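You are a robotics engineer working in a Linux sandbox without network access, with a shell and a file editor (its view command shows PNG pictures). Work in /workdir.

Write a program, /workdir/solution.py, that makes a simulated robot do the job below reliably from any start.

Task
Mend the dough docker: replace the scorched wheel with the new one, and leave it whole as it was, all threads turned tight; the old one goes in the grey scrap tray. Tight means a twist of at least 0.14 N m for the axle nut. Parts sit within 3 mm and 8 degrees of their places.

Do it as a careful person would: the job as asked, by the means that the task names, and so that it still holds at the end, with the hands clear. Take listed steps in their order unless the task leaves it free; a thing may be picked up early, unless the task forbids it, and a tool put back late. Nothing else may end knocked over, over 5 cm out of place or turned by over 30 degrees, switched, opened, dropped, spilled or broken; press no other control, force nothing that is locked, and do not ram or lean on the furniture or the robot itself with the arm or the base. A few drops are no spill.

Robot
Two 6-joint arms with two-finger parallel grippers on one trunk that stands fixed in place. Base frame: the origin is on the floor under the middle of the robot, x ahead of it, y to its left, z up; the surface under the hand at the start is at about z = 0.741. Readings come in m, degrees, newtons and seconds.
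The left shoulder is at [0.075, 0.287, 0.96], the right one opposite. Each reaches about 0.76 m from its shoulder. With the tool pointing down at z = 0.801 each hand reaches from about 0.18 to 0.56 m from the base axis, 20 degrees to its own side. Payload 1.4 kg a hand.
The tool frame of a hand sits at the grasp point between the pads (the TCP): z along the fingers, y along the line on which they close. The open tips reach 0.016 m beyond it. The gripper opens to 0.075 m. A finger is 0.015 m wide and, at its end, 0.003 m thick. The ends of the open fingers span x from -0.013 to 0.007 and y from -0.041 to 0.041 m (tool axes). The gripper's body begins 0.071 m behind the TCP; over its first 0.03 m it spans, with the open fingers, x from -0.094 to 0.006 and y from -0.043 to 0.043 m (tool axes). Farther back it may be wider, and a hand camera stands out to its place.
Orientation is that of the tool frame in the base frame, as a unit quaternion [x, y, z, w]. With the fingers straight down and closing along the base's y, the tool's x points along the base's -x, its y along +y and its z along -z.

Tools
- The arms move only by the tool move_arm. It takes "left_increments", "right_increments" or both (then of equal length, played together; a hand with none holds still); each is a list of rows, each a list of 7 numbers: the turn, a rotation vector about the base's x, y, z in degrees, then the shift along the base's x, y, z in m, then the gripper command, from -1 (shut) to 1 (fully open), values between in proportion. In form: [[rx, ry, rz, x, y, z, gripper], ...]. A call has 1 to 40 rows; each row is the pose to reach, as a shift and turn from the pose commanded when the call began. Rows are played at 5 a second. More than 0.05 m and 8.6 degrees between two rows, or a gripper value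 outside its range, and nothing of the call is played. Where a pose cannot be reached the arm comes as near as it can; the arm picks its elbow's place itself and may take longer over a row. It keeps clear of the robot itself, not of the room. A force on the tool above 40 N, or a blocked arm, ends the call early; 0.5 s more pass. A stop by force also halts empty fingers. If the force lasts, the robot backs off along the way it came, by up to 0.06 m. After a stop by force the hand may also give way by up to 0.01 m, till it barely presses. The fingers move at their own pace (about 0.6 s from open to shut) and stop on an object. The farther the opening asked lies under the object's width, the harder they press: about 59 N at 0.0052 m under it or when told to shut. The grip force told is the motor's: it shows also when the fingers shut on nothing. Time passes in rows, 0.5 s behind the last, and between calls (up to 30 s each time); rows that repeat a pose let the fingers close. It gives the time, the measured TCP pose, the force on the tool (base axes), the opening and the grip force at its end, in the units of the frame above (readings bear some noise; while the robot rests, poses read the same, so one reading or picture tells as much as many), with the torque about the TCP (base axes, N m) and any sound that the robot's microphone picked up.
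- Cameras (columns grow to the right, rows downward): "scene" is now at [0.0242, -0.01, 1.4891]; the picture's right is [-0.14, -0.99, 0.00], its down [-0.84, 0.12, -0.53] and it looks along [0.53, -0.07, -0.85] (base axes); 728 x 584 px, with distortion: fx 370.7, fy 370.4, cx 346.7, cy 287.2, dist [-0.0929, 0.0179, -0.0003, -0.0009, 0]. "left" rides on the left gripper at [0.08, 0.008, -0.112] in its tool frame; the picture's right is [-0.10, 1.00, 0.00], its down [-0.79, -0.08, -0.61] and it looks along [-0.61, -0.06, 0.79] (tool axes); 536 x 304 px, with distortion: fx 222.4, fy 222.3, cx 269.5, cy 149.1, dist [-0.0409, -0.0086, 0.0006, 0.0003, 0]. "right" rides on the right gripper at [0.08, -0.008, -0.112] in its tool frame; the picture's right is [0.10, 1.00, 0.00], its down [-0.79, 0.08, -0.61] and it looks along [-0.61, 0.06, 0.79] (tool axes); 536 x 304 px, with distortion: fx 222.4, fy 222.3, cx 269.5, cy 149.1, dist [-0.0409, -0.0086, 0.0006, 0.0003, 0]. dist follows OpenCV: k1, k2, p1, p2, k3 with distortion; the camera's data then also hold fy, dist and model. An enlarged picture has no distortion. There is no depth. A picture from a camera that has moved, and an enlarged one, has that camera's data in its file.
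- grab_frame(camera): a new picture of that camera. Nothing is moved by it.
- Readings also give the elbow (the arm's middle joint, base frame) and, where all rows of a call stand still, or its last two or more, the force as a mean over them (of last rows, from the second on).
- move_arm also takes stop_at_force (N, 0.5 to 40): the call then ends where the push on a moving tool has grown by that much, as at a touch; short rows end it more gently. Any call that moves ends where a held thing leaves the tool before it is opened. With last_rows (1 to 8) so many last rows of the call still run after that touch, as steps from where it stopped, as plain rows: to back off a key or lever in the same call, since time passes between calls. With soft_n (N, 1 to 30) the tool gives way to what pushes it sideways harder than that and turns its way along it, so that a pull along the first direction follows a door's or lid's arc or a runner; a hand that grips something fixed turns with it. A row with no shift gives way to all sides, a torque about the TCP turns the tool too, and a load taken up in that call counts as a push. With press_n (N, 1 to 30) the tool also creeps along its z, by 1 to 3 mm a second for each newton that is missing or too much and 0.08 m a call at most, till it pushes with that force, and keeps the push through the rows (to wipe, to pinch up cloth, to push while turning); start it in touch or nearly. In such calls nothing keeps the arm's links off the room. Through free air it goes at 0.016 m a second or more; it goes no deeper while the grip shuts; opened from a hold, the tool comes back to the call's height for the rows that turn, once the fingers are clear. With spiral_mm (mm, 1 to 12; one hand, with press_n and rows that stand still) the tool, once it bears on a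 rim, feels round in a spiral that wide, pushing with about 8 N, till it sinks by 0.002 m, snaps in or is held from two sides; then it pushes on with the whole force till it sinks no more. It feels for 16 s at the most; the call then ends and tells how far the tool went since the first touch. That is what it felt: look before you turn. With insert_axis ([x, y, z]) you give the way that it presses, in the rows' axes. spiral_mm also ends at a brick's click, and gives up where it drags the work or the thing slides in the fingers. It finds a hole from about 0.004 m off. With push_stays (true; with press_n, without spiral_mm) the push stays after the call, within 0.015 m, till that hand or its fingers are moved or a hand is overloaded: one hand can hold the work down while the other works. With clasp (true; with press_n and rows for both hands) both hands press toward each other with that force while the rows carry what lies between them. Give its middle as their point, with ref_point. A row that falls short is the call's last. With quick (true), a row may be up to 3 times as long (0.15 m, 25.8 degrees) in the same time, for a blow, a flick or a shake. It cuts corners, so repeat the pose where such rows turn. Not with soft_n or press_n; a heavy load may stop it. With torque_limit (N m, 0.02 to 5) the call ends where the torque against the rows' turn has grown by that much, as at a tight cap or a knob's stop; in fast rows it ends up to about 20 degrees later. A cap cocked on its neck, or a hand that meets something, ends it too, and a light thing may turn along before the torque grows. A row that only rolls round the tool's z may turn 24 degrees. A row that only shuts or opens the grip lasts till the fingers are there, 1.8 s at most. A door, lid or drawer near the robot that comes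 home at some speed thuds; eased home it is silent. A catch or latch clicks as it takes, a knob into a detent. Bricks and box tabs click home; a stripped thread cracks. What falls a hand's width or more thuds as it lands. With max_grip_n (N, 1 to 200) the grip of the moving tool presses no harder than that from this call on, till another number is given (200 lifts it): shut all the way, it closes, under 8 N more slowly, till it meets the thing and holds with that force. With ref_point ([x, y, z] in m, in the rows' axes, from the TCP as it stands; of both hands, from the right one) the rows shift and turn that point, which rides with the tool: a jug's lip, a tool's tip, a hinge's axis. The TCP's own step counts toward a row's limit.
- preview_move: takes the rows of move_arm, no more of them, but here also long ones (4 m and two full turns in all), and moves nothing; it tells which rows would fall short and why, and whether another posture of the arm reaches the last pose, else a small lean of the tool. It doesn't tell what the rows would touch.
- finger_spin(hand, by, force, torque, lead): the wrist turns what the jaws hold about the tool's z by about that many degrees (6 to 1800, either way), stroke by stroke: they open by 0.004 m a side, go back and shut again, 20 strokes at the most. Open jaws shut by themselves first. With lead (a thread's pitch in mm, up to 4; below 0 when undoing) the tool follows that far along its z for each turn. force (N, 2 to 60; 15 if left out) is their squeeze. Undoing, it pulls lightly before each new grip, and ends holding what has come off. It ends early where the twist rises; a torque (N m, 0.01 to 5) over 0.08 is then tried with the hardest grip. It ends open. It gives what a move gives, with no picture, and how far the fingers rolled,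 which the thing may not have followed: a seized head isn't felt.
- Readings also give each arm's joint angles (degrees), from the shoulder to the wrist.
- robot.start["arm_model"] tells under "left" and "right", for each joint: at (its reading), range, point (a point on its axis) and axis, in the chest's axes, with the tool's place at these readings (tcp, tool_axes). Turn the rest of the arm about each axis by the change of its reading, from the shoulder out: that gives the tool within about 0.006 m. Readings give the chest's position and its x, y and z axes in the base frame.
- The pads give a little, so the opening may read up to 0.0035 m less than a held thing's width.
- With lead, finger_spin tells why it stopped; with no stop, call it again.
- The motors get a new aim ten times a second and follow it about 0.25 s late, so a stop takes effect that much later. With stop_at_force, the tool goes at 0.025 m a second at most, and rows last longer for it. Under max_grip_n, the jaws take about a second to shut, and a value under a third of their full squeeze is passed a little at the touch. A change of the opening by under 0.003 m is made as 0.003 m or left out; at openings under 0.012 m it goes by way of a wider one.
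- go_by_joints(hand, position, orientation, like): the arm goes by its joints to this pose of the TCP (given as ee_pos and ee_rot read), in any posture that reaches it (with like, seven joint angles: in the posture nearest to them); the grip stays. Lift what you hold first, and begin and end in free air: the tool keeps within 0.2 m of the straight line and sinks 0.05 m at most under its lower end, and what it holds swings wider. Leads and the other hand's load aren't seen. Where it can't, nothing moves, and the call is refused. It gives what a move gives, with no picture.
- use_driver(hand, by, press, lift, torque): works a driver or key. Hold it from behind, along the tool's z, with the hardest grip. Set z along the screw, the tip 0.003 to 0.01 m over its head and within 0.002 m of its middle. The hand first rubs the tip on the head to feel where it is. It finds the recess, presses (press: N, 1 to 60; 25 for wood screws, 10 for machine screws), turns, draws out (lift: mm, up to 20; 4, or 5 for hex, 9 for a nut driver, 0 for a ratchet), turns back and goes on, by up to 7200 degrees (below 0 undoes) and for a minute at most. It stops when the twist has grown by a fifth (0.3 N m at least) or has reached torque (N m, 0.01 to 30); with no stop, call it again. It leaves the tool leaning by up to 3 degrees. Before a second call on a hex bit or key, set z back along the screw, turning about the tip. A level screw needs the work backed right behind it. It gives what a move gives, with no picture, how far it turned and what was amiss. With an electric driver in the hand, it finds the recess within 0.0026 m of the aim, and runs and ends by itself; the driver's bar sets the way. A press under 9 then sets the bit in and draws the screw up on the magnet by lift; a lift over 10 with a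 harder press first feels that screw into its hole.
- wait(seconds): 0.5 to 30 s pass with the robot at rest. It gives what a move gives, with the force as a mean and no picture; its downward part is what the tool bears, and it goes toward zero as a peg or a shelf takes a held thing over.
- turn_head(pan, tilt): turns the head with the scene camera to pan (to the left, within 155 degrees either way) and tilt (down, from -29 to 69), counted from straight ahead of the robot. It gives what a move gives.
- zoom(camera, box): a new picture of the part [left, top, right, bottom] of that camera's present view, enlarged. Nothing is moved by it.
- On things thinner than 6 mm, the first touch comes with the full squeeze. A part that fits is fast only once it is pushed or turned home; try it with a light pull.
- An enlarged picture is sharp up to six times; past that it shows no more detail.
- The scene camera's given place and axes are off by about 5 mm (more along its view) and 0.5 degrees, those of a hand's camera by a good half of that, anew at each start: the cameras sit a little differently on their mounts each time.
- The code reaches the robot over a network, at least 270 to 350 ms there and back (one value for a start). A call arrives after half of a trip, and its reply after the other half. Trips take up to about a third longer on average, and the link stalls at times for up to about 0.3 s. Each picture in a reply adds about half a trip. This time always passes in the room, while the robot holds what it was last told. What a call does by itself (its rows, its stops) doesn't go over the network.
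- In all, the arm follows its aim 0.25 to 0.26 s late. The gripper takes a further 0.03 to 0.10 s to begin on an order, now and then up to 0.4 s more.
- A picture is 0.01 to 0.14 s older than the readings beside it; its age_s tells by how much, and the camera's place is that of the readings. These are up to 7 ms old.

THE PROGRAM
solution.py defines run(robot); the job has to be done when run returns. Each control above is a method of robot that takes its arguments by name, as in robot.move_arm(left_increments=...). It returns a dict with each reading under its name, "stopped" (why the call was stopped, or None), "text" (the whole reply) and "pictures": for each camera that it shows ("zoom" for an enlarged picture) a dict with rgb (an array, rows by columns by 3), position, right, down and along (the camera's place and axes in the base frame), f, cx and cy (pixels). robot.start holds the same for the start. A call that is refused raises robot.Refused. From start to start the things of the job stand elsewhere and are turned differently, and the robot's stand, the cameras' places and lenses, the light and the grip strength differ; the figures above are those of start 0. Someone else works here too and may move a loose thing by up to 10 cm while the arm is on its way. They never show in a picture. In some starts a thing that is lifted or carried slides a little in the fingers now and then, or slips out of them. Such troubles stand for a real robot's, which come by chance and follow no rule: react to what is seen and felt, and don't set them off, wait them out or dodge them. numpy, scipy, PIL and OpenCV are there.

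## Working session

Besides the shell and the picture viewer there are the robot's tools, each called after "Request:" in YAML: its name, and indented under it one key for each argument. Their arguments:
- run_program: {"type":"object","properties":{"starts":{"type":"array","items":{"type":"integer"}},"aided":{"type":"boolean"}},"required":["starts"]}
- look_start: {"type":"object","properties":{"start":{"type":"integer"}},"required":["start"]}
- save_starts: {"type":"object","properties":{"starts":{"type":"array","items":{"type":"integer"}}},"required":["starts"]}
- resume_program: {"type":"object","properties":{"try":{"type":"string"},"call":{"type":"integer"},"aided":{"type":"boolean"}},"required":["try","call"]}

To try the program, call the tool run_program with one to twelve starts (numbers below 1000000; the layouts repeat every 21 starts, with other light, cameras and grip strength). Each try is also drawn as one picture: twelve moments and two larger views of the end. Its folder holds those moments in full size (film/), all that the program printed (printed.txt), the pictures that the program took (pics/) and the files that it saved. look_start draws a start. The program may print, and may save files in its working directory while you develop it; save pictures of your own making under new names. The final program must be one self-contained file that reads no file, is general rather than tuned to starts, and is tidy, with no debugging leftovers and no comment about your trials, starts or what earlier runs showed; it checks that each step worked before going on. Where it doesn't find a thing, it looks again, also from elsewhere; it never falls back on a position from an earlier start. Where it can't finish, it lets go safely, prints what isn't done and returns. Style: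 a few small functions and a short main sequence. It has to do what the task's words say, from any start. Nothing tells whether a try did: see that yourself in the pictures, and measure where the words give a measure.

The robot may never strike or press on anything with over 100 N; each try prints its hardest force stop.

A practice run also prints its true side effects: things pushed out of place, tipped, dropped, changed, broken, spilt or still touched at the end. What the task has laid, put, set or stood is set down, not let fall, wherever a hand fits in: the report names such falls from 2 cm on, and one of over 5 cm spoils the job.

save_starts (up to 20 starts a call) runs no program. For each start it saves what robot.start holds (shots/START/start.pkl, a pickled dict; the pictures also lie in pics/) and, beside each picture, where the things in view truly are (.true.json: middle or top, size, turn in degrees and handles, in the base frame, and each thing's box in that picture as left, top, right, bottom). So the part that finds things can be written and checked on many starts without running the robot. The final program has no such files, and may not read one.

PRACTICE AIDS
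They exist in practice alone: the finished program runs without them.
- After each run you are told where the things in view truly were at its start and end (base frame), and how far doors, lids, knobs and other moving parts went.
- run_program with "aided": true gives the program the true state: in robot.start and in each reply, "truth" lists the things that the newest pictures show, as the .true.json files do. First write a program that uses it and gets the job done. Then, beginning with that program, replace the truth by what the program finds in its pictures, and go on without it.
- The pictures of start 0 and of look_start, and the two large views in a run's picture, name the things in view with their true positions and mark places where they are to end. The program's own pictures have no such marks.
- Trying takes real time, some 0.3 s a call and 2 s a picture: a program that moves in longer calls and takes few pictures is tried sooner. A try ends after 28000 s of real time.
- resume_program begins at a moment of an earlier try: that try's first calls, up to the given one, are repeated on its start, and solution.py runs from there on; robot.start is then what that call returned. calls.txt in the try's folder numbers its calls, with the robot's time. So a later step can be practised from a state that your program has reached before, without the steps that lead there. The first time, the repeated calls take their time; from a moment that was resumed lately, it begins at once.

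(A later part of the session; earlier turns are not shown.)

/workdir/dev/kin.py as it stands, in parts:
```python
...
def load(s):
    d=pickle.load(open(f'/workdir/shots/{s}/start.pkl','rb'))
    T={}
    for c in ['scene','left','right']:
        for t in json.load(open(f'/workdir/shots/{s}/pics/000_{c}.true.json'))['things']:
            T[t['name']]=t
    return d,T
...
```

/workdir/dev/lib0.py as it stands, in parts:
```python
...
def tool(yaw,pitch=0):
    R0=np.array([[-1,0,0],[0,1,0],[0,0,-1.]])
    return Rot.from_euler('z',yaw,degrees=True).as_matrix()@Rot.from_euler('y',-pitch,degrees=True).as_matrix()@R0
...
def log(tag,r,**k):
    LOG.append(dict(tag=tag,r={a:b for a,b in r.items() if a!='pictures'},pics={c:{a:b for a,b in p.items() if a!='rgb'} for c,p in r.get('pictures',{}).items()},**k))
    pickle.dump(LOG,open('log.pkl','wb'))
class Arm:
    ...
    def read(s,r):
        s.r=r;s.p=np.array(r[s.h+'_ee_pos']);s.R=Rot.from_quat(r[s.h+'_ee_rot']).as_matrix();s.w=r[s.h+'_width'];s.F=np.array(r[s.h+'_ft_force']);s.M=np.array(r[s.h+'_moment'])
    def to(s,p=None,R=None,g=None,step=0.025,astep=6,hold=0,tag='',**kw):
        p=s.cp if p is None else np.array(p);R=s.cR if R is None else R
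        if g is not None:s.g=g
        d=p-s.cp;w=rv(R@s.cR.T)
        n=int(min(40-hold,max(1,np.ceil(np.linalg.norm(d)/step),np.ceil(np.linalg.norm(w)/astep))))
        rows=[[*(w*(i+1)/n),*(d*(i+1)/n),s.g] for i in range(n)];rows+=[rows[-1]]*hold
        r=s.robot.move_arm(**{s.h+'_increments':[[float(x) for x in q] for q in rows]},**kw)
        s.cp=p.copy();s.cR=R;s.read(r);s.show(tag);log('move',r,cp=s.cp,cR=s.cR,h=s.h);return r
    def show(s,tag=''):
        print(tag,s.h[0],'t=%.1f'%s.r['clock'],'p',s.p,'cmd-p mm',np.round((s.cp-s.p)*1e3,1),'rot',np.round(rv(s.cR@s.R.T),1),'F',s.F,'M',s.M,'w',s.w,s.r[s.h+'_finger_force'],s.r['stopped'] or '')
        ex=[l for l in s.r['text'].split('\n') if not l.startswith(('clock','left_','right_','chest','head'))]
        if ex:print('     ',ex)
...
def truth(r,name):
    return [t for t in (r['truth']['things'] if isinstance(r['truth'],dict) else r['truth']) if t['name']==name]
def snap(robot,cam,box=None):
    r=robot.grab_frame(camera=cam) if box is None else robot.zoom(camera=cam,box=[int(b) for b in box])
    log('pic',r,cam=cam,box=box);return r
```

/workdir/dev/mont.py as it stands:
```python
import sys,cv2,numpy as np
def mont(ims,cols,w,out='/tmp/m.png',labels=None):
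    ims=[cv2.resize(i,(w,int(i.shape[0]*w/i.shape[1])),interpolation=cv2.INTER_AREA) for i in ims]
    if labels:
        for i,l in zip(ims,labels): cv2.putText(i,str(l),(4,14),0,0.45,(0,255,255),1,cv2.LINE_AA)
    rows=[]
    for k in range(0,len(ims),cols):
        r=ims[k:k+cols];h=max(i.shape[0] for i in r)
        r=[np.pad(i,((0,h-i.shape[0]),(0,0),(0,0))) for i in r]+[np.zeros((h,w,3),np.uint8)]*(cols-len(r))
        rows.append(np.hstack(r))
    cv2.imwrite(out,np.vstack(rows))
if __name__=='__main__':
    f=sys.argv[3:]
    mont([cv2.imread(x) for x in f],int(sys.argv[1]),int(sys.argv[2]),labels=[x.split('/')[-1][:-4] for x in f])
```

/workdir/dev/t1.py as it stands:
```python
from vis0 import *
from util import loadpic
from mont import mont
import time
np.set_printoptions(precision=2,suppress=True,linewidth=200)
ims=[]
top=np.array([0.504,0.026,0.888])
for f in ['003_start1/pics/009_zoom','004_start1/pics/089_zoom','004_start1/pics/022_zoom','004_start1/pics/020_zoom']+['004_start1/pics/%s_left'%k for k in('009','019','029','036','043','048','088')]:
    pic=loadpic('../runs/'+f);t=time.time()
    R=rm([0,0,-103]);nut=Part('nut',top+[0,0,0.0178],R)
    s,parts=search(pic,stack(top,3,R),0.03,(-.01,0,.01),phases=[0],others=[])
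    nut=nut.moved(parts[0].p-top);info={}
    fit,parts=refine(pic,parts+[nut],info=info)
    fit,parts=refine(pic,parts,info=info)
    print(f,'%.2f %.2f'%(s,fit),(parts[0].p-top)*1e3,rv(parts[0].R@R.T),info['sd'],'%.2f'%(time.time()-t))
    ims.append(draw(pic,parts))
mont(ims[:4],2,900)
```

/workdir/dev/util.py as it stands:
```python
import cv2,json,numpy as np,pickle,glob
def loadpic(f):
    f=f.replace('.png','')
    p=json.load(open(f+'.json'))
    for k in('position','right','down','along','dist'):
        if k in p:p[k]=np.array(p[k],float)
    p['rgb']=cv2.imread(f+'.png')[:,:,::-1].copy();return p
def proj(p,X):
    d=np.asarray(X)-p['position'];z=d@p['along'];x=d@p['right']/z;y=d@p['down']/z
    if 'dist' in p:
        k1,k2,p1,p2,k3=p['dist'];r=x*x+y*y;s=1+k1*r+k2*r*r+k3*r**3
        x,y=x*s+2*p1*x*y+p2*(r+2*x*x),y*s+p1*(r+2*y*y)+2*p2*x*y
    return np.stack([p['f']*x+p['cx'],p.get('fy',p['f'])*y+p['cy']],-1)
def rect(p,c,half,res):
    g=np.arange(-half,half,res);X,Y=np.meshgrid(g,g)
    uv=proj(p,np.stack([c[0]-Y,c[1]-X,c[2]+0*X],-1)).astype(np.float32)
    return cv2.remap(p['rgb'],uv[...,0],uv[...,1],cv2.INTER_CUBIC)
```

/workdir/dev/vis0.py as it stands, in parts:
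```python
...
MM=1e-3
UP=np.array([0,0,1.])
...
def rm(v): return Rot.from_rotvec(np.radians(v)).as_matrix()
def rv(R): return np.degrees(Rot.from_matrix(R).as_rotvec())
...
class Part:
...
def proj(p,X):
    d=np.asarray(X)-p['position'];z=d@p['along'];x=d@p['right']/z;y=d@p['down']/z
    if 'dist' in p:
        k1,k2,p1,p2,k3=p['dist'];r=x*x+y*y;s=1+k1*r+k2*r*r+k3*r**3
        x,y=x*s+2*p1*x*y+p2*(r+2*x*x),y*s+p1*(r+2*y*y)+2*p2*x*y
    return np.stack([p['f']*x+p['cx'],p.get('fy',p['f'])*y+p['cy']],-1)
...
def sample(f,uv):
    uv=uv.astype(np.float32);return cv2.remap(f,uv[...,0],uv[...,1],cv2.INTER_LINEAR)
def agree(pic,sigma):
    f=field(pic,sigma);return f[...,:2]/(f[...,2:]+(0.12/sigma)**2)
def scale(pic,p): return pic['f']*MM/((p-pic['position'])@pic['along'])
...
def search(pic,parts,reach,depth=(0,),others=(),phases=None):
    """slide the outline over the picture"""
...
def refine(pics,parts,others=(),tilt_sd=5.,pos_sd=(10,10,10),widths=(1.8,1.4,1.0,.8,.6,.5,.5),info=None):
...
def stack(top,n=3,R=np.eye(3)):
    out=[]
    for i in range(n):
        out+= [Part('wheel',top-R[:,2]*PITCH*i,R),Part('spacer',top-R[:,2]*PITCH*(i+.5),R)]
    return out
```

View /tmp/m.png

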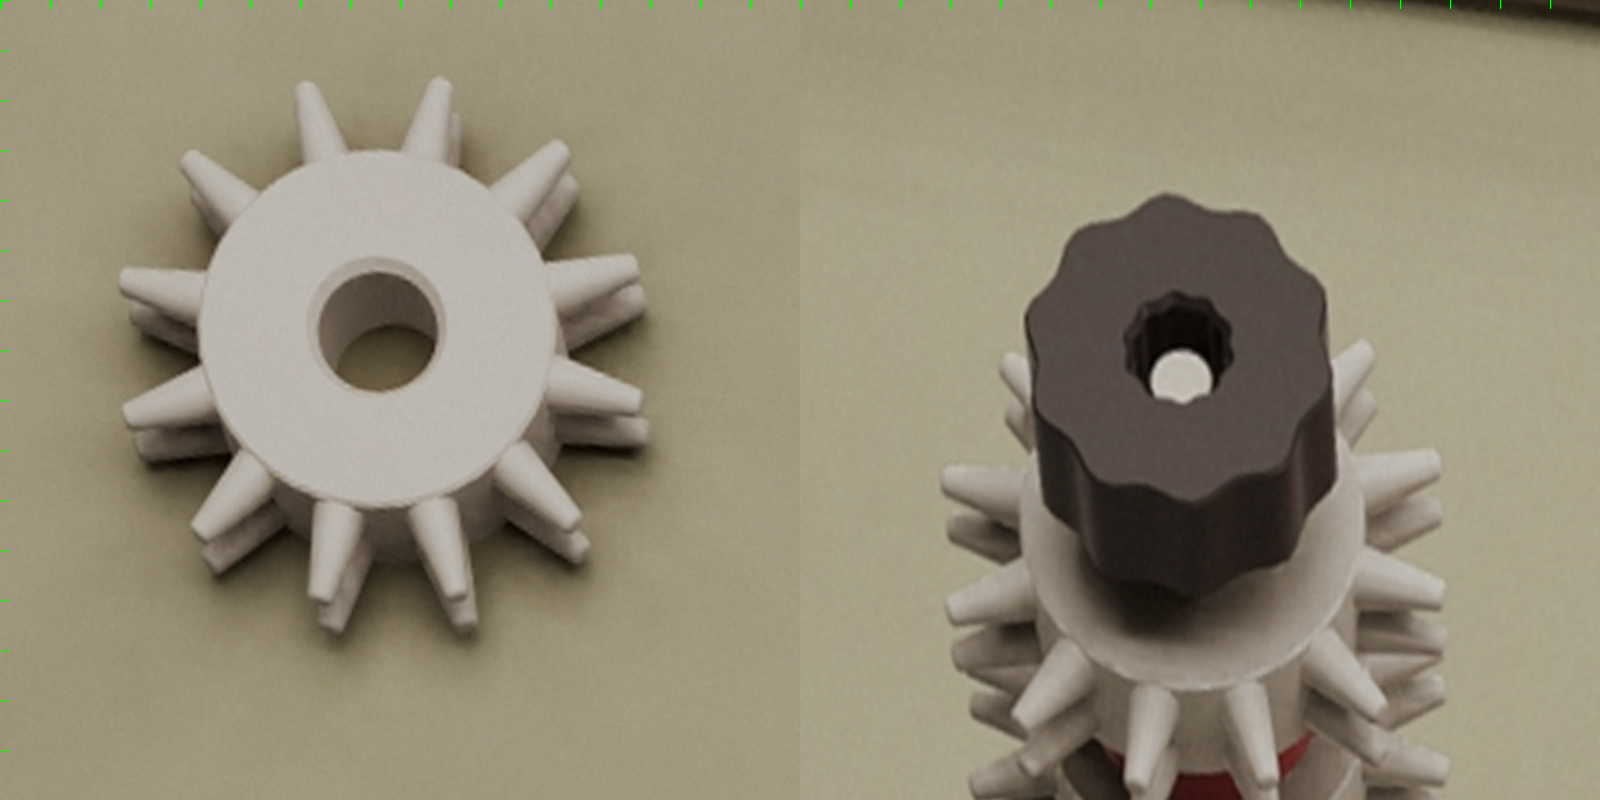

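```bash
cd /workdir/dev; sed -i 's/return f\[...,:2\]\/(f\[...,2:\]+(0.12\/sigma)\*\*2)/return f[...,:2]\/(f[...,2:]+np.float32(0.12\/sigma)**2)/' vis0.py; sed -i 's/R=rm(\[0,0,-103\])/R=rm([0,0,-103])/; s/stack(top,3,R),0.03,(-.01,0,.01),phases=\[0\],others=\[\])/stack(top,3,R)+[nut],0.03,(-.01,0,.01),phases=[0],others=[])/; s/nut=nut.moved(parts\[0\].p-top);//; s/parts+\[nut\]/parts/' t1.py; python3 t1.py
```

```text
003_start1/pics/009_zoom 0.54 0.57 [ 7.35  2.47 -2.06] [0.13 0.07 0.1 ] [0.71 0.06 0.9  0.08 0.07 0.09] 0.78
004_start1/pics/089_zoom 0.41 0.49 [ -7.13   5.03 -14.34] [-2.32 -0.61 -2.71] [0.43 0.62 0.25 0.17 0.28 0.48] 0.62
004_start1/pics/022_zoom 0.39 0.61 [ -8.62   2.55 -13.64] [-2.45 -0.18  3.65] [0.4  0.57 0.23 0.16 0.21 0.33] 0.62
004_start1/pics/020_zoom 0.55 0.62 [-0.36 -4.29  2.05] [-0.73 -1.44  0.96] [0.25 0.2  0.18 0.18 0.19 0.31] 0.38
004_start1/pics/009_left 0.27 0.46 [ 1.6  -5.28  0.61] [-0.3  -1.82  0.42] [0.6  0.44 0.68 0.33 0.26 0.46] 0.58
004_start1/pics/019_left 0.32 0.46 [-0.29 -5.29  0.36] [-0.29 -1.25  1.2 ] [0.4  0.31 0.39 0.26 0.22 0.35] 0.61
004_start1/pics/029_left 0.34 0.47 [ 0.47 -5.56 -0.4 ] [-0.32 -0.99  0.82] [0.33 0.27 0.4  0.24 0.2  0.32] 0.59
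004_start1/pics/036_left 0.31 0.45 [ 1.51 -1.6  -0.78] [-0.38 -1.29  1.16] [0.15 0.46 0.48 0.23 0.24 0.35] 0.56
004_start1/pics/043_left 0.36 0.48 [-1.38 -7.9   0.17] [-1.01 -1.25  1.12] [0.38 0.08 0.37 0.22 0.18 0.29] 0.56
004_start1/pics/048_left 0.35 0.51 [-0.53 -3.61  0.73] [-0.51 -1.41  1.53] [0.32 0.24 0.37 0.24 0.2  0.32] 0.57
004_start1/pics/088_left 0.36 0.50 [-1.17 -5.14  0.69] [-0.57 -1.42  0.88] [0.34 0.26 0.41 0.24 0.22 0.3 ] 0.57
```

View /tmp/m.png

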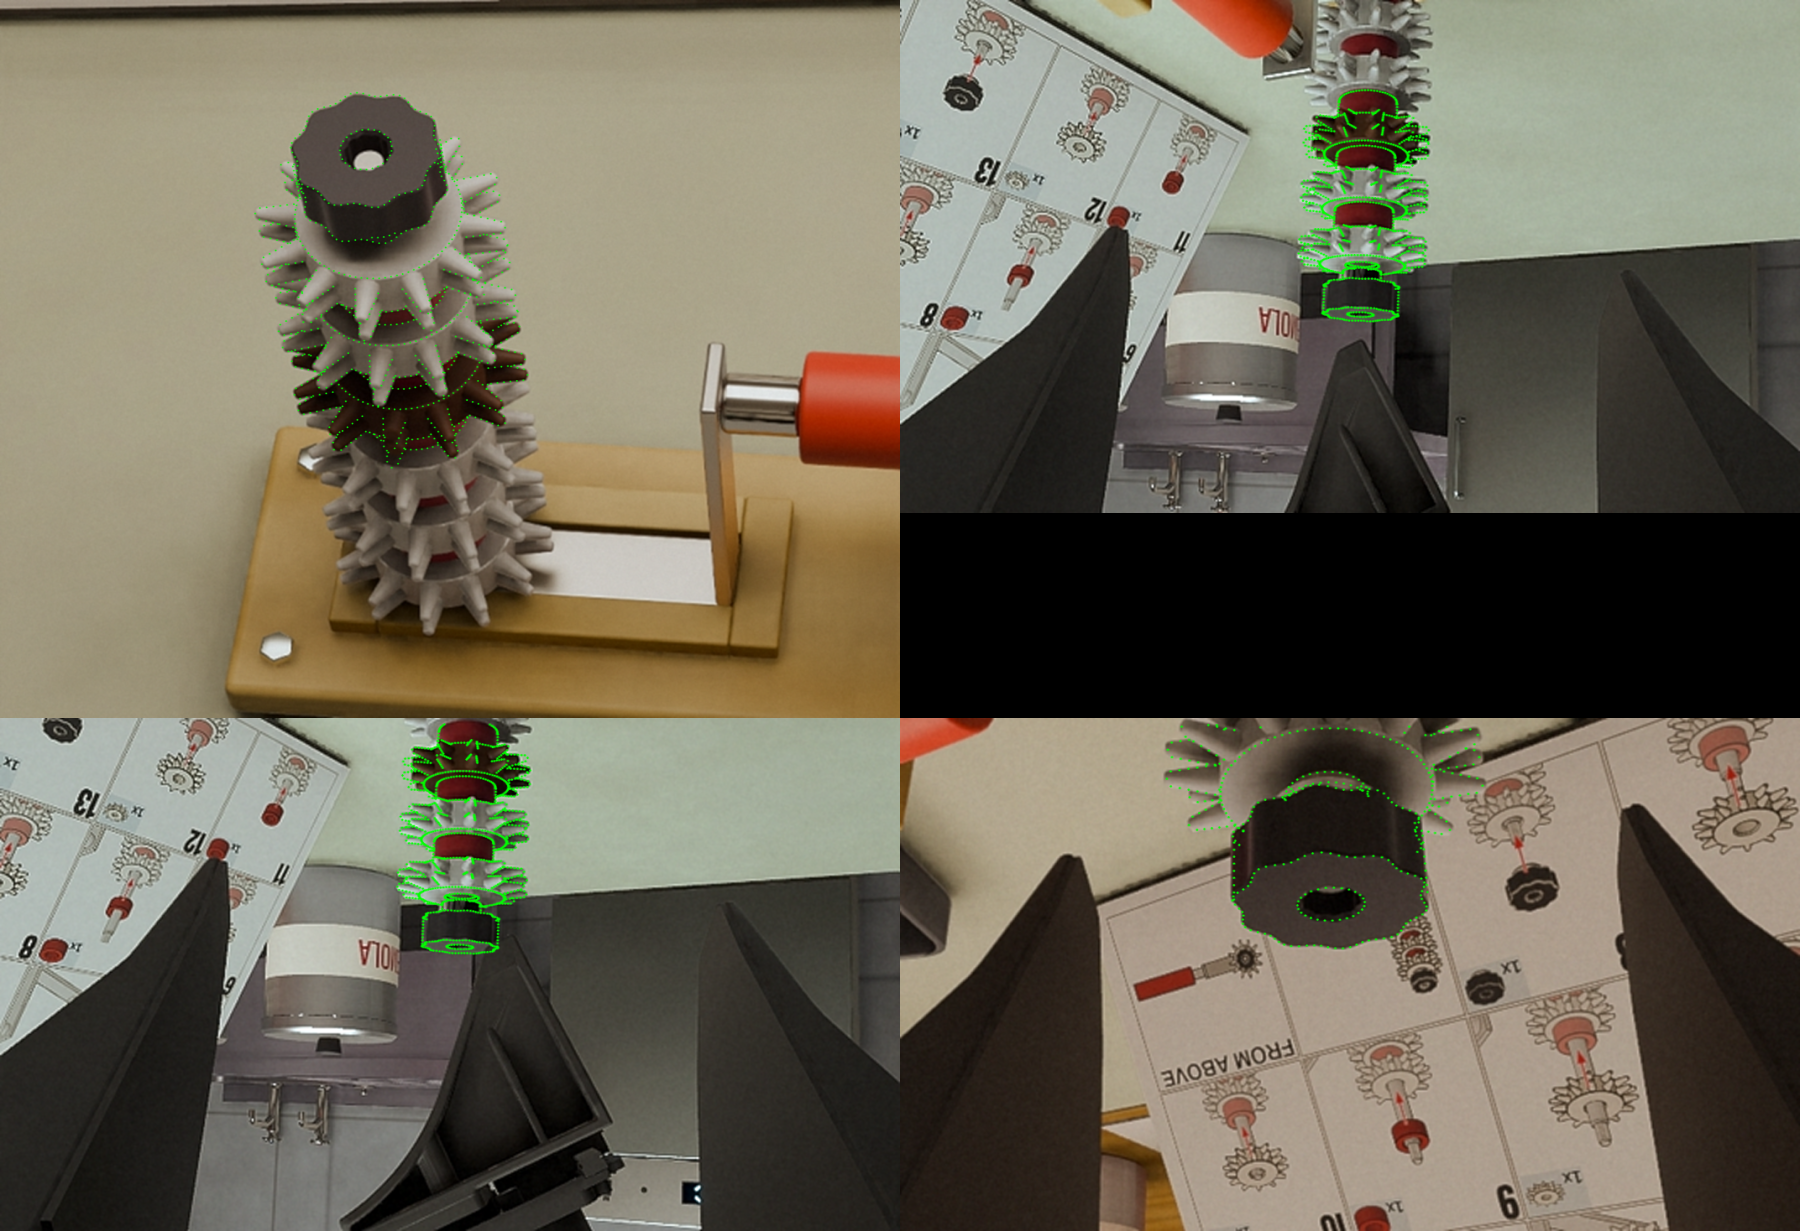

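```bash
cd /workdir/dev; cat >> lib0.py <<'E'
import builtins
_out=open('out.txt','w')
def print(*a,**k):
    builtins.print(*a,**k,file=_out,flush=True)
def look(robot,cam,pic0,c,half):
    "zoom round world point c (half = half height in m); pic0 gives the camera data"
    uv=proj(pic0,c);h=half/MM*scale(pic0,c);H,W=pic0['rgb'].shape[:2];w=h*W/H
    b=[max(0,uv[0]-w),max(0,uv[1]-h),min(W,uv[0]+w),min(H,uv[1]+h)]
    return snap_(robot,cam,b)['pictures']['zoom']
def handcam(robot,arm):
    p0=robot.start['pictures'][arm.h];R0=Rot.from_quat(robot.start[arm.h+'_ee_rot']).as_matrix();D=arm.R@R0.T
    q=dict(p0);q['position']=arm.p+D@(p0['position']-robot.start[arm.h+'_ee_pos'])
    for k in('right','down','along'):q[k]=D@p0[k]
    return q
def tr(r,*names):
    return [(t['name'][:8],t['centre'],t['yaw'],t['tilt']) for t in r['truth'] if t['name'] in names]
E
sed -i 's/def snap(robot/def snap_(robot/; s/if not l.startswith((/if "joints allow" not in l and not l.startswith((/' lib0.py
cat > e2.py <<'E'
def run(robot):
    L=Arm(robot,'left');Rr=Arm(robot,'right')
    n=np.array(truth(robot.start,'axle nut')[0]['centre'])
    az=np.degrees(np.arctan2(n[1]-.3,n[0]-.06))
    Rr.to([0.25,-0.25,0.96],tool(40,30))
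    Rr.to([0.40,-0.12,0.97],tool(52,45))
    L.to([0.33,0.28,0.9],tool(0,0))
    for w in(75,54,30,10):
        L.to(g=w/37.5-1);snap_(robot,'left',[190,85,350,175])
    L.to(g=0.5)
    R=tool(az,30)
    L.to(n-R[:,2]*0.09,R);L.to(n-R[:,2]*0.04)
    top=n-[0,0,0.0178];Rw=rm([0,0,-103])
    pic=look(robot,'left',handcam(robot,L),top-[0,0,.01],0.04)
    s,parts=search(pic,stack(top,3,Rw)+[Part('nut',n,Rw)],0.02,(-.01,0,.01),phases=[0])
    fit,parts=refine(pic,parts);nut=parts[-1];print(s,fit,nut.p,nut.R[:,2])
    a=nut.R[:,2];T=Rot.align_vectors([a],[UP])[0].as_matrix();G=np.array([-.003,0,.006]);K=nut.p+a*.003
    def pose(h,dz=0):
        R=T@tool(az+h,30);return K+a*dz-R@G,R
    L.to(*pose(0));snap_(robot,'left',[190,85,350,175])
    look(robot,'right',handcam(robot,Rr),n+[0,0,-.012],0.035)
    r=L.to(g=-1,max_grip_n=20,tag='grip');print(tr(r,'axle nut','docker frame'))
    snap_(robot,'left',[190,85,350,175]);look(robot,'right',handcam(robot,Rr),n+[0,0,-.012],0.035)
    p0=L.cp.copy()
    for d in([.004,0,0],[.008,0,0],[-.004,0,0],[-.008,0,0],[0,.004,0],[0,.008,0],[0,0,0],[0,0,.008],[0,0,.016],[0,0,0]):
        r=L.to(p0+d,tag=str(d),hold=2);print(tr(r,'axle nut','docker frame'))
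    L.to(g=0.3)
    def arc(h0,h1,g,**kw):
        n=int(np.ceil(abs(h1-h0)/8));rows=[]
        for h in np.linspace(h0,h1,n+1)[1:]:
            p,R=pose(h,dz);rows.append([*rv(R@L.cR.T),*(p-L.cp),g])
        r=robot.move_arm(left_increments=np.array(rows).tolist(),**kw);L.cp,L.cR=p,R;L.g=g;L.read(r);L.show('arc %d'%h1);log('arc',r,cp=p,cR=R);print('     ',tr(r,'axle nut','docker frame'))
    dz=0
    arc(0,-40,0.3)
    for i in range(4):
        L.to(g=-1,tag='grip',max_grip_n=25)
        if i==0:
            for h in range(-40,40,8):arc(h,h+8,-1)
        else:arc(-40,40,-1)
        L.to(g=0.3,tag='open');arc(40,-40,0.3)
    snap_(robot,'left',[190,85,350,175]);look(robot,'right',handcam(robot,Rr),n+[0,0,-.012],0.035)
E
cat vis0.py lib0.py e2.py > ../solution.py
```

```text
(no output)
```

Request:
run_program:
  starts: [1]
  aided: true

```text
start 1: the program ran to its end; ended at 88 s after 60 calls; force stops 0; side effects: none; picture: runs/005_start1/film.png
truly, at the start (base frame, m): spiked wheel middle [0.504, 0.026, 0.769], turned -103.0 degrees; spiked wheel middle [0.504, 0.026, 0.792], turned -103.0 degrees; spiked wheel middle [0.504, 0.026, 0.816], turned -103.0 degrees; new wheel middle [0.402, 0.107, 0.749], turned -163.0 degrees; spiked wheel middle [0.504, 0.026, 0.864], turned -103.0 degrees; spiked wheel middle [0.504, 0.026, 0.888], turned -103.0 degrees; axle nut middle [0.504, 0.026, 0.906], turned -103.0 degrees; scorched wheel middle [0.504, 0.026, 0.84], turned -103.0 degrees; grey scrap tray top [0.538, -0.324, 0.747], turned -119.0 degrees; docker frame middle [0.484, -0.063, 0.833], turned -103.0 degrees
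truly, at the end (base frame, m): spiked wheel middle [0.504, 0.026, 0.769], turned -102.0 degrees; spiked wheel middle [0.504, 0.026, 0.792], turned -102.0 degrees; spiked wheel middle [0.504, 0.026, 0.816], turned -102.0 degrees; new wheel middle [0.402, 0.107, 0.749], turned -163.0 degrees; spacer middle [0.504, 0.026, 0.852], turned -102.0 degrees; spiked wheel middle [0.504, 0.026, 0.864], turned -102.0 degrees; spacer middle [0.504, 0.026, 0.876], turned -114.0 degrees; spiked wheel middle [0.504, 0.025, 0.888], turned 161.0 degrees; axle nut middle [0.504, 0.026, 0.907], turned -148.0 degrees; scorched wheel middle [0.504, 0.026, 0.84], turned -102.0 degrees; grey scrap tray top [0.538, -0.324, 0.747], turned -119.0 degrees; docker frame middle [0.484, -0.063, 0.833], turned -103.0 degrees; docker leaflet middle [0.784, -0.046, 0.875], turned -97.0 degrees; scrap tray middle [0.538, -0.324, 0.758], turned -119.0 degrees
```

```bash
cd /workdir/runs/005_start1; cat out.txt | sed 's/axle nut/N/; s/docker f/F/' | cut -c1-160 | tail -n +9; cd pics; python3 /workdir/dev/mont.py 3 536 $(ls *zoom.png)
```

```text
 l t=18.1 p [0.4646 0.0501 0.9842] cmd-p mm [ 1.1 -0.5 -0.3] rot [ 0.2 -0.  -0. ] F [ 4.4 -2.3  1. ] M [ 0.01  0.07 -0.07] w 0.0566 0.0 
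 l t=19.3 p [0.485  0.0378 0.9415] cmd-p mm [ 2.  -1.3 -0.9] rot [ 0.3  0.  -0. ] F [-2.4  0.8  0.7] M [0.02 0.08 0.01] w 0.0566 0.0 
0.438151091337204 0.5928725701943844 [0.5015 0.0228 0.9087] [-0.0325  0.0116  0.9994]
 l t=21.5 p [0.4958 0.0263 0.9182] cmd-p mm [ 0.7 -0.5 -3. ] rot [0.4 0.1 0.2] F [ 3.2 -1.8  1. ] M [0.04 0.04 0.01] w 0.0566 0.0 
grip l t=24.9 p [0.4959 0.026  0.9168] cmd-p mm [ 0.6 -0.2 -1.6] rot [0.2 0.2 0. ] F [-0.6  0.5  0.3] M [ 0.01 -0.04  0.04] w 0.0308 19.7 
[('N', [0.505, 0.026, 0.906], -103.0, 0), ('F', [0.484, -0.062, 0.833], -103.0, 0)]
[0.004, 0, 0] l t=27.3 p [0.4975 0.0261 0.9169] cmd-p mm [ 3.  -0.3 -1.7] rot [ 0.  -0.1 -0.1] F [-1.9  0.6  0.2] M [0.02 0.01 0.01] w 0.0308 19.7 
[('N', [0.506, 0.026, 0.906], -103.0, 1), ('F', [0.484, -0.062, 0.833], -103.0, 1)]
[0.008, 0, 0] l t=28.8 p [0.4992 0.0261 0.9168] cmd-p mm [ 5.3 -0.3 -1.6] rot [-0.1 -0.5 -0. ] F [-3.   1.1  0.5] M [ 0.03 -0.09  0.05] w 0.0308 19.3 
[('N', [0.507, 0.026, 0.906], -103.0, 1), ('F', [0.485, -0.062, 0.833], -103.0, 1)]
[-0.004, 0, 0] l t=30.2 p [0.4949 0.0251 0.9169] cmd-p mm [-2.4  0.7 -1.7] rot [0.3 0.5 0. ] F [ 0.8 -0.7  3.2] M [0.1  0.02 0.03] w 0.0308 19.3 
[('N', [0.504, 0.026, 0.906], -103.0, 0), ('F', [0.484, -0.062, 0.833], -103.0, 0)]
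[-0.008, 0, 0] l t=31.7 p [0.4935 0.0245 0.9172] cmd-p mm [-5.   1.3 -2. ] rot [ 0.4  0.9 -0.1] F [ 1.4 -0.5  1.7] M [ 0.09 -0.01  0.  ] w 0.0308 19.6 
[('N', [0.503, 0.027, 0.906], -103.0, 0), ('F', [0.483, -0.062, 0.833], -103.0, 0)]
[0, 0.004, 0] l t=33.1 p [0.4956 0.0269 0.9169] cmd-p mm [ 0.9  2.9 -1.7] rot [ 0.4  0.5 -0.2] F [-0.9 -0.7 -1.1] M [ 0.12 -0.07  0.12] w 0.0308 19.2 
[('N', [0.504, 0.026, 0.906], -103.0, 0), ('F', [0.484, -0.062, 0.833], -103.0, 0)]
[0, 0.008, 0] l t=34.6 p [0.4961 0.0277 0.9174] cmd-p mm [ 0.4  6.1 -2.2] rot [ 0.9  0.5 -0.2] F [ 1.7 -2.2  0.9] M [ 0.12 -0.02  0.1 ] w 0.0308 20.0 
[('N', [0.504, 0.027, 0.906], -103.0, 0), ('F', [0.484, -0.062, 0.833], -103.0, 0)]
[0, 0, 0] l t=36.0 p [0.4956 0.0253 0.9173] cmd-p mm [ 0.9  0.5 -2.1] rot [ 0.5  0.2 -0. ] F [-1.1  0.4 -0.1] M [-0.01 -0.04  0.04] w 0.0308 20.0 
[('N', [0.505, 0.026, 0.906], -103.0, 1), ('F', [0.484, -0.062, 0.833], -103.0, 0)]
[0, 0, 0.008] l t=37.5 p [0.4939 0.0258 0.9183] cmd-p mm [2.6 0.  4.9] rot [ 0.2 -0.4  0. ] F [-3.1  0.7 -5.9] M [ 0.04 -0.19  0.14] w 0.0308 19.5 
[('N', [0.503, 0.027, 0.906], -103.0, 0), ('F', [0.483, -0.062, 0.833], -103.0, 0)]
[0, 0, 0.016] l t=38.9 p [0.493  0.0269 0.9191] cmd-p mm [ 3.5 -1.1 12.1] rot [-0.4 -1.5 -0.3] F [-2.2  0.2 -4.5] M [ 0.06 -0.1   0.02] w 0.0308 19.3 
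[('N', [0.502, 0.027, 0.907], -103.0, 1), ('F', [0.483, -0.062, 0.834], -103.0, 1)]
[0, 0, 0] l t=40.4 p [0.4966 0.0244 0.9175] cmd-p mm [-0.1  1.4 -2.3] rot [ 0.3 -0.3 -0.3] F [ 2.7 -0.5  4.7] M [-0.11  0.17  0.01] w 0.0308 19.3 
[('N', [0.506, 0.026, 0.906], -103.0, 1), ('F', [0.484, -0.062, 0.833], -103.0, 1)]
 l t=42.0 p [0.4966 0.0248 0.9174] cmd-p mm [-0.1  1.  -2.2] rot [ 0.3 -0.4 -0.4] F [-0.8  0.   0. ] M [0.01 0.02 0.01] w 0.0486 0.1 
arc -40 l t=43.9 p [0.5001 0.0273 0.9176] cmd-p mm [-0.6  0.9 -2.3] rot [ 0.5  0.6 -0.1] F [ 1.  -0.1  1. ] M [0.01 0.   0.02] w 0.0486 0.1 
      [('N', [0.504, 0.026, 0.906], -103.0, 0), ('F', [0.484, -0.062, 0.833], -103.0, 0)]
grip l t=45.7 p [0.5006 0.0271 0.9161] cmd-p mm [-1.1  1.1 -0.8] rot [ 0.1  0.5 -0.1] F [-0.5 -0.5  0.4] M [-0.02 -0.07  0.02] w 0.0314 24.2 
arc -32 l t=46.8 p [0.5003 0.0268 0.917 ] cmd-p mm [-1.5  1.1 -1.7] rot [0.3 0.7 1.4] F [ 3.6 -1.   2.6] M [ 0.14 -0.03 -0.22] w 0.0312 24.0 
      [('N', [0.502, 0.027, 0.906], -97.0, 0), ('F', [0.484, -0.062, 0.833], -102.0, 0)]
arc -24 l t=47.8 p [0.4993 0.0253 0.9167] cmd-p mm [-1.2  2.2 -1.5] rot [0.2 0.4 1.7] F [ 1.9 -2.   0.8] M [ 0.05 -0.04 -0.21] w 0.0312 23.6 
      [('N', [0.503, 0.026, 0.906], -89.0, 0), ('F', [0.484, -0.062, 0.833], -102.0, 0)]
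arc -16 l t=48.8 p [0.499  0.0247 0.9177] cmd-p mm [-1.5  2.3 -2.5] rot [0.5 0.7 0.9] F [ 5.4 -3.2  1.7] M [ 0.11  0.03 -0.14] w 0.0312 24.2 
      [('N', [0.503, 0.026, 0.906], -80.0, 0), ('F', [0.484, -0.062, 0.833], -102.0, 0)]
arc -8 l t=49.9 p [0.4985 0.0234 0.9178] cmd-p mm [-1.5  3.1 -2.6] rot [0.4 0.5 0.7] F [ 1.4 -0.2  1.8] M [-0.02  0.02 -0.06] w 0.0312 23.6 
      [('N', [0.504, 0.026, 0.906], -72.0, 0), ('F', [0.484, -0.062, 0.833], -103.0, 0)]
arc 0 l t=50.9 p [0.4981 0.0231 0.9174] cmd-p mm [-1.6  2.7 -2.2] rot [0.5 0.5 0.7] F [-1.8  1.8  1.7] M [ 0.   0.  -0.1] w 0.0312 24.0 
      [('N', [0.504, 0.026, 0.906], -64.0, 0), ('F', [0.484, -0.062, 0.833], -103.0, 0)]
arc 8 l t=52.1 p [0.4976 0.0218 0.9182] cmd-p mm [-1.5  3.3 -3. ] rot [0.5 0.8 0.6] F [-0.7  0.4 -0.1] M [-0.01 -0.03 -0.06] w 0.0312 23.6 
      [('N', [0.504, 0.026, 0.906], -56.0, 0), ('F', [0.484, -0.062, 0.833], -103.0, 0)]
arc 16 l t=53.2 p [0.4981 0.0222 0.9181] cmd-p mm [-2.2  2.2 -2.9] rot [0.6 0.8 0.9] F [ 1.  -0.2  0.2] M [ 0.1  -0.05 -0.1 ] w 0.0312 23.7 
      [('N', [0.504, 0.026, 0.906], -48.0, 0), ('F', [0.484, -0.062, 0.833], -103.0, 0)]
arc 24 l t=54.2 p [0.4981 0.0215 0.9175] cmd-p mm [-2.4  2.1 -2.3] rot [0.7 0.7 0.8] F [-3.8  2.5  0.4] M [ 0.14 -0.12 -0.09] w 0.0312 23.7 
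      [('N', [0.504, 0.027, 0.906], -40.0, 0), ('F', [0.484, -0.062, 0.833], -103.0, 0)]
arc 32 l t=55.3 p [0.4971 0.0204 0.9178] cmd-p mm [-1.4  2.4 -2.6] rot [0.5 1.  0.6] F [ 1.  -0.5 -0.2] M [ 0.15 -0.05 -0.09] w 0.0312 23.5 
      [('N', [0.503, 0.027, 0.906], -32.0, 0), ('F', [0.484, -0.062, 0.833], -102.0, 0)]
arc 40 l t=56.3 p [0.4978 0.02   0.9181] cmd-p mm [-2.1  2.1 -2.9] rot [0.5 0.7 0.9] F [ 1.9 -2.   1.4] M [ 0.17 -0.11 -0.06] w 0.0312 23.9 
      [('N', [0.504, 0.027, 0.906], -24.0, 0), ('F', [0.484, -0.062, 0.833], -103.0, 0)]
open l t=57.5 p [0.499  0.0223 0.9181] cmd-p mm [-3.3 -0.2 -2.9] rot [-0.2  1.3 -0.1] F [-0.4  0.  -0.8] M [0.   0.01 0.03] w 0.0492 0.2 
arc -40 l t=60.4 p [0.4993 0.027  0.9178] cmd-p mm [ 0.2  1.2 -2.5] rot [ 0.1  0.5 -0.1] F [-5.8  2.8 -1.4] M [ 0.01 -0.05  0.04] w 0.0492 0.1 
      [('N', [0.504, 0.026, 0.906], -25.0, 0), ('F', [0.483, -0.063, 0.833], -103.0, 0)]
grip l t=62.2 p [0.5    0.0277 0.9178] cmd-p mm [-0.5  0.5 -2.5] rot [0.1 0.4 0.1] F [-0.7  0.1 -0.5] M [ 0.02  0.02 -0.03] w 0.0306 25.0 
arc 40 l t=65.1 p [0.4973 0.019  0.9199] cmd-p mm [-1.6  3.1 -4.7] rot [0.6 1.1 0.9] F [ 3.2 -4.2  2.8] M [ 0.06  0.07 -0.09] w 0.0306 24.5 
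      [('N', [0.504, 0.026, 0.906], 54.0, 0), ('F', [0.484, -0.063, 0.833], -103.0, 0)]
open l t=66.3 p [0.4951 0.0204 0.9178] cmd-p mm [ 0.6  1.7 -2.6] rot [0.3 0.2 0.3] F [-1.   0.1 -0.1] M [-0.02  0.01 -0.02] w 0.0486 0.0 
arc -40 l t=69.2 p [0.4988 0.0288 0.9172] cmd-p mm [ 0.7 -0.6 -1.9] rot [-0.   0.5 -0.2] F [-2.   0.6 -0.7] M [-0.01 -0.01  0.04] w 0.0486 0.1 
      [('N', [0.504, 0.026, 0.906], 54.0, 0), ('F', [0.484, -0.063, 0.833], -103.0, 0)]
grip l t=71.0 p [0.5003 0.0279 0.918 ] cmd-p mm [-0.8  0.3 -2.7] rot [0.1 0.3 0. ] F [-0.1 -0.4  0.3] M [ 0.02 -0.04  0.02] w 0.031 24.0 
arc 40 l t=73.9 p [0.496  0.0195 0.9192] cmd-p mm [-0.3  2.6 -4. ] rot [0.6 0.6 0.8] F [-3.7  1.5  0.5] M [ 0.17 -0.07 -0.04] w 0.031 24.4 
      [('N', [0.503, 0.026, 0.906], 133.0, 0), ('F', [0.484, -0.063, 0.833], -102.0, 0)]
open l t=75.1 p [0.4963 0.0199 0.9195] cmd-p mm [-0.6  2.2 -4.3] rot [0.6 0.5 0.8] F [-0.4 -0.1  0.4] M [-0.06  0.   -0.03] w 0.049 0.1 
arc -40 l t=78.0 p [0.4985 0.0275 0.9168] cmd-p mm [ 1.   0.7 -1.5] rot [ 0.1  0.2 -0.1] F [-6.7  2.8 -1.2] M [ 0.   -0.04  0.09] w 0.049 0.0 
      [('N', [0.503, 0.026, 0.906], 133.0, 0), ('F', [0.484, -0.063, 0.833], -102.0, 0)]
grip l t=79.9 p [0.501  0.0269 0.9163] cmd-p mm [-1.5  1.3 -1. ] rot [0.  0.6 0.1] F [ 0.  -1.4  0.6] M [ 0.02 -0.02  0.01] w 0.0312 25.0 
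arc 40 l t=82.8 p [0.4963 0.0197 0.9176] cmd-p mm [-0.6  2.4 -2.4] rot [0.5 0.7 0.6] F [-3.1  1.4 -0.1] M [ 0.12 -0.07 -0.07] w 0.0312 25.1 
      [('N', [0.503, 0.026, 0.907], -148.0, 0), ('F', [0.484, -0.062, 0.833], -102.0, 0)]
open l t=84.0 p [0.4952 0.0209 0.9178] cmd-p mm [ 0.5  1.2 -2.6] rot [0.1 0.2 0.6] F [-2.1  1.2 -1.3] M [ 0.04 -0.02 -0.03] w 0.049 0.1 
arc -40 l t=86.9 p [0.499  0.027  0.9179] cmd-p mm [ 0.5  1.2 -2.6] rot [0.1 0.5 0. ] F [ 4.2 -1.9  0.1] M [0.04 0.1  0.07] w 0.049 0.1 
      [('N', [0.504, 0.026, 0.907], -148.0, 0), ('F', [0.484, -0.063, 0.833], -103.0, 0)]
```

View /tmp/m.png

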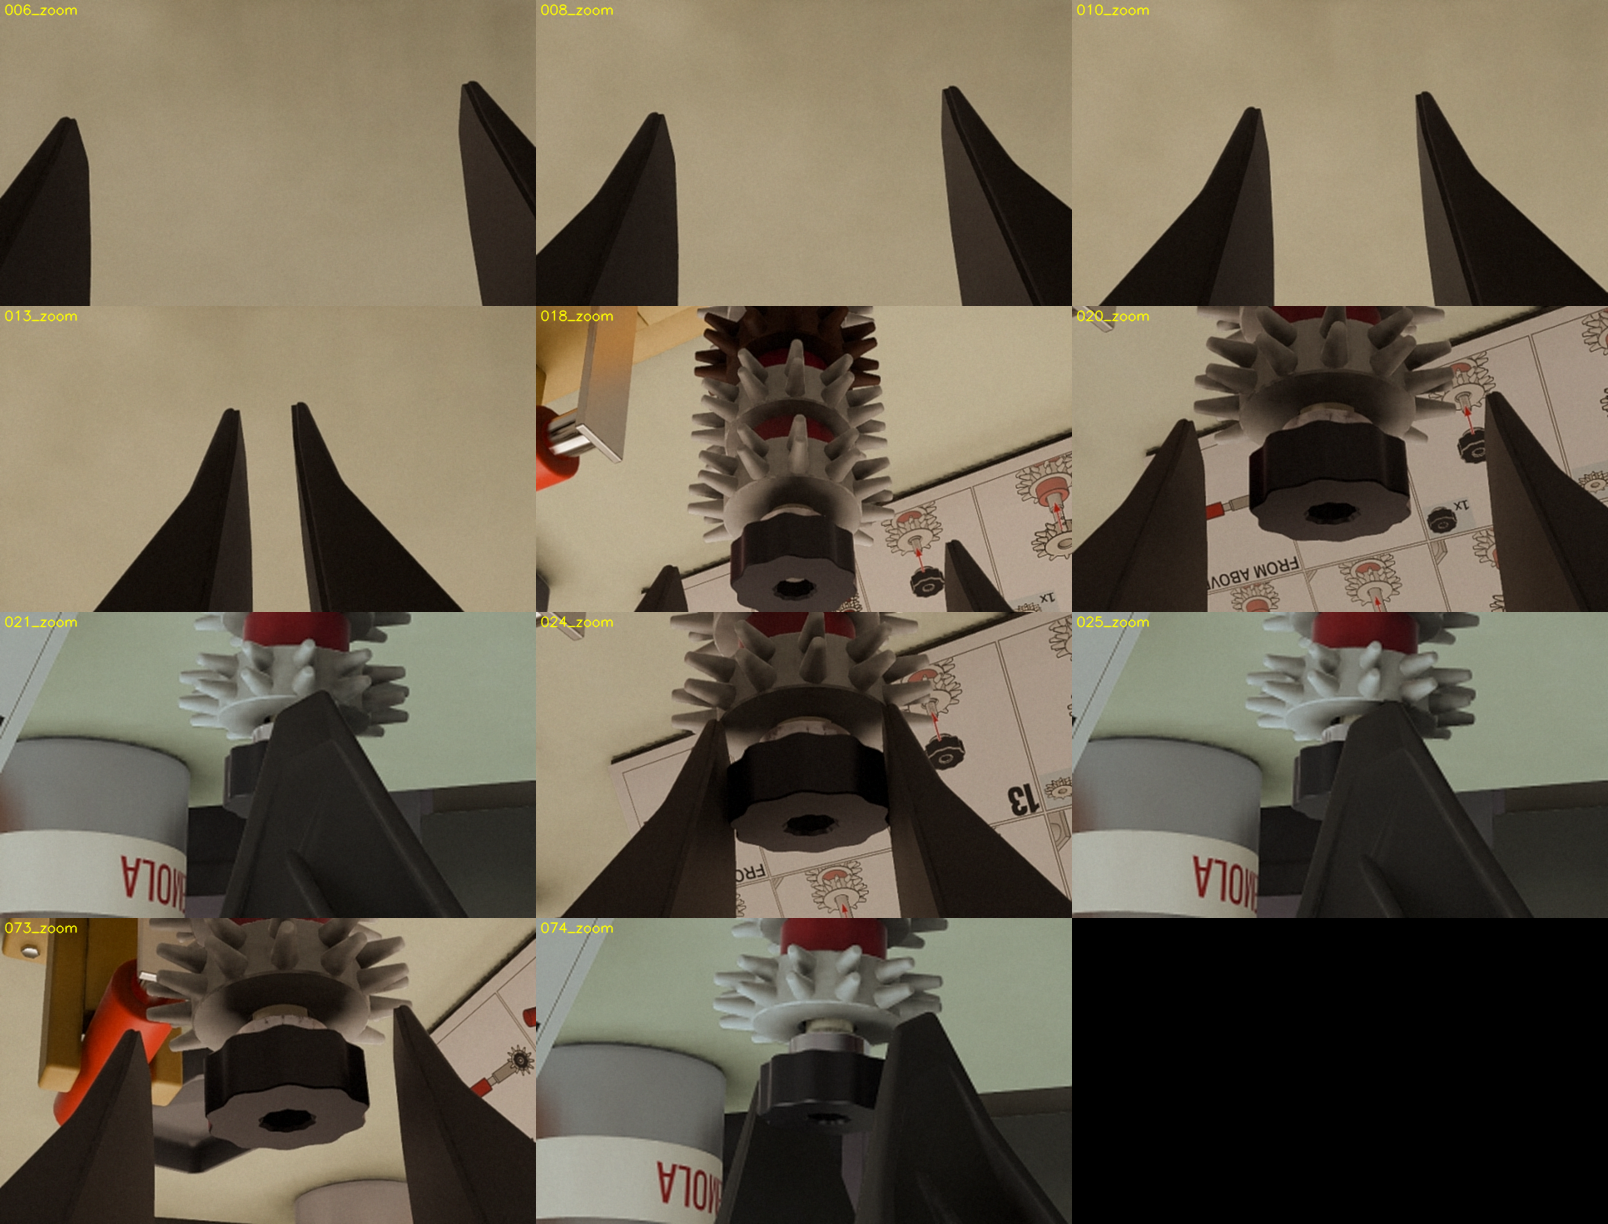

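```bash
cd /workdir/dev; cat > t2.py <<'E'
from vis0 import *
from util import loadpic
import pickle,glob
from scipy.optimize import least_squares
from scipy.spatial import cKDTree
np.set_printoptions(precision=2,suppress=True,linewidth=200)
LOG=pickle.load(open('../runs/005_start1/log.pkl','rb'))
P=[l for l in LOG if l['tag']=='pic'][:4]
F=sorted(glob.glob('../runs/005_start1/pics/*zoom.png'))[:4]
W=[l['r']['left_width'] for l in LOG if l['tag']=='move' and l['h']=='left'][1:5];print(W,P[0]['r'].keys())
mv=[l for l in LOG if l['tag']=='move' and l['h']=='left'][1:5]
D=[]
for l,f,w in zip(mv,F,W):
    pic=loadpic(f);R=Rot.from_quat(l['r']['left_ee_rot']).as_matrix();p=np.array(l['r']['left_ee_pos'])
    e=R.T@(pic['position']-p);print(e*1e3,R.T@pic['along'])
    g=cv2.resize(pic['rgb'].mean(2).astype(np.float32),None,fx=4,fy=4,interpolation=cv2.INTER_CUBIC)
    cs,_=cv2.findContours((g<92).astype(np.uint8),cv2.RETR_EXTERNAL,cv2.CHAIN_APPROX_NONE)
    for c in cs:
        if len(c)<300:continue
        c=(c[:,0]+.5)/4-.5;c=c[(c[:,0]>1)&(c[:,0]<534)&(c[:,1]<303)];sg=np.sign(c[:,0].mean()-268)
        ray=(pic['along']+((c[:,:1]-pic['cx'])*pic['right']+(c[:,1:]-pic['cy'])*pic['down'])/pic['f'])@R
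        D.append((sg,w,e,ray,c))
def inner(d,dy,dw=0):
    sg,w,e,ray,c=d;t=c[:,1].argmin();m=(c[:,0]-c[t,0])*sg<0
    m&=~((c[:,1]>c[t,1]+10)&((c[:,0]-c[t,0])*sg>0))
    e=e+[0,dy,0];X=e+ray*((sg*(w+dw)/2-e[1])/ray[:,1])[:,None];return X[:,[0,2]]*1e3,m
im=np.full((900,900,3),255,np.uint8)
def cost(x):
    C=[a[m] for a,m in (inner(d,x[0]*1e-3,x[1]*1e-3) for d in D[:4])]
    return np.mean([np.median(cKDTree(a).query(b)[0]) for a in C for b in C])
r=sorted((cost([a,b]),a,b) for a in np.arange(-4,4,.1) for b in np.arange(-1,1.1,.5));print(r[:3])
for i,d in enumerate(D[:4]):
    X,m=inner(d,r[0][1]*1e-3,r[0][2]*1e-3)
    for x,z in X[m]:cv2.circle(im,(int(600+x*12),int(500+z*12)),1,[(255,0,0),(0,160,0),(0,0,255),(0,0,0)][i],-1)
for k in range(-50,50,10):
    cv2.line(im,(600+k*12,0),(600+k*12,900),(200,200,200));cv2.line(im,(0,500+k*12),(900,500+k*12),(200,200,200));cv2.putText(im,str(k),(600+k*12,20),0,.5,0);cv2.putText(im,str(k),(0,500+k*12),0,.5,0)
pic=loadpic('../runs/005_start1/pics/021_zoom');l=[l for l in LOG if l['tag']=='move' and l['h']=='left'][8]['r'];print(l['clock'])
R=Rot.from_quat(l['left_ee_rot']).as_matrix();p=np.array(l['left_ee_pos'])+np.array([-8,4,-14])*1e-3-np.array([-1,-4,1])*1e-3
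x,z=np.meshgrid((np.arange(900)-600)/12e3,(np.arange(900)-500)/12e3);X=p+np.stack([x,0*x-0.031,z],-1)@R.T
b=sample(pic['rgb'],proj(pic,X));b=np.clip(b*1.6,0,255).astype(np.uint8)
cv2.imwrite('/tmp/m.png',cv2.resize(np.hstack([im,b]),None,fx=.7,fy=.7,interpolation=cv2.INTER_AREA))
E
python3 t2.py
```

```text
[0.075, 0.054, 0.03, 0.0101] dict_keys(['stopped', 'text', '3.32 times; it has an f, cx and cy of its own', 'truth'])
[  80.78    8.38 -110.38] [-0.61 -0.06  0.79]
[  80.66    8.1  -110.32] [-0.61 -0.06  0.79]
[  80.66    8.2  -110.32] [-0.61 -0.06  0.79]
[  80.66    8.2  -110.32] [-0.61 -0.06  0.79]
[(np.float64(1.3369840764698981), np.float64(-1.2999999999999976), np.float64(-1.0)), (np.float64(1.3979476983490997), np.float64(-1.1999999999999975), np.float64(-0.5)), (np.float64(1.4401861650991674), np.float64(-1.1999999999999975), np.float64(-1.0))]
21.5
```

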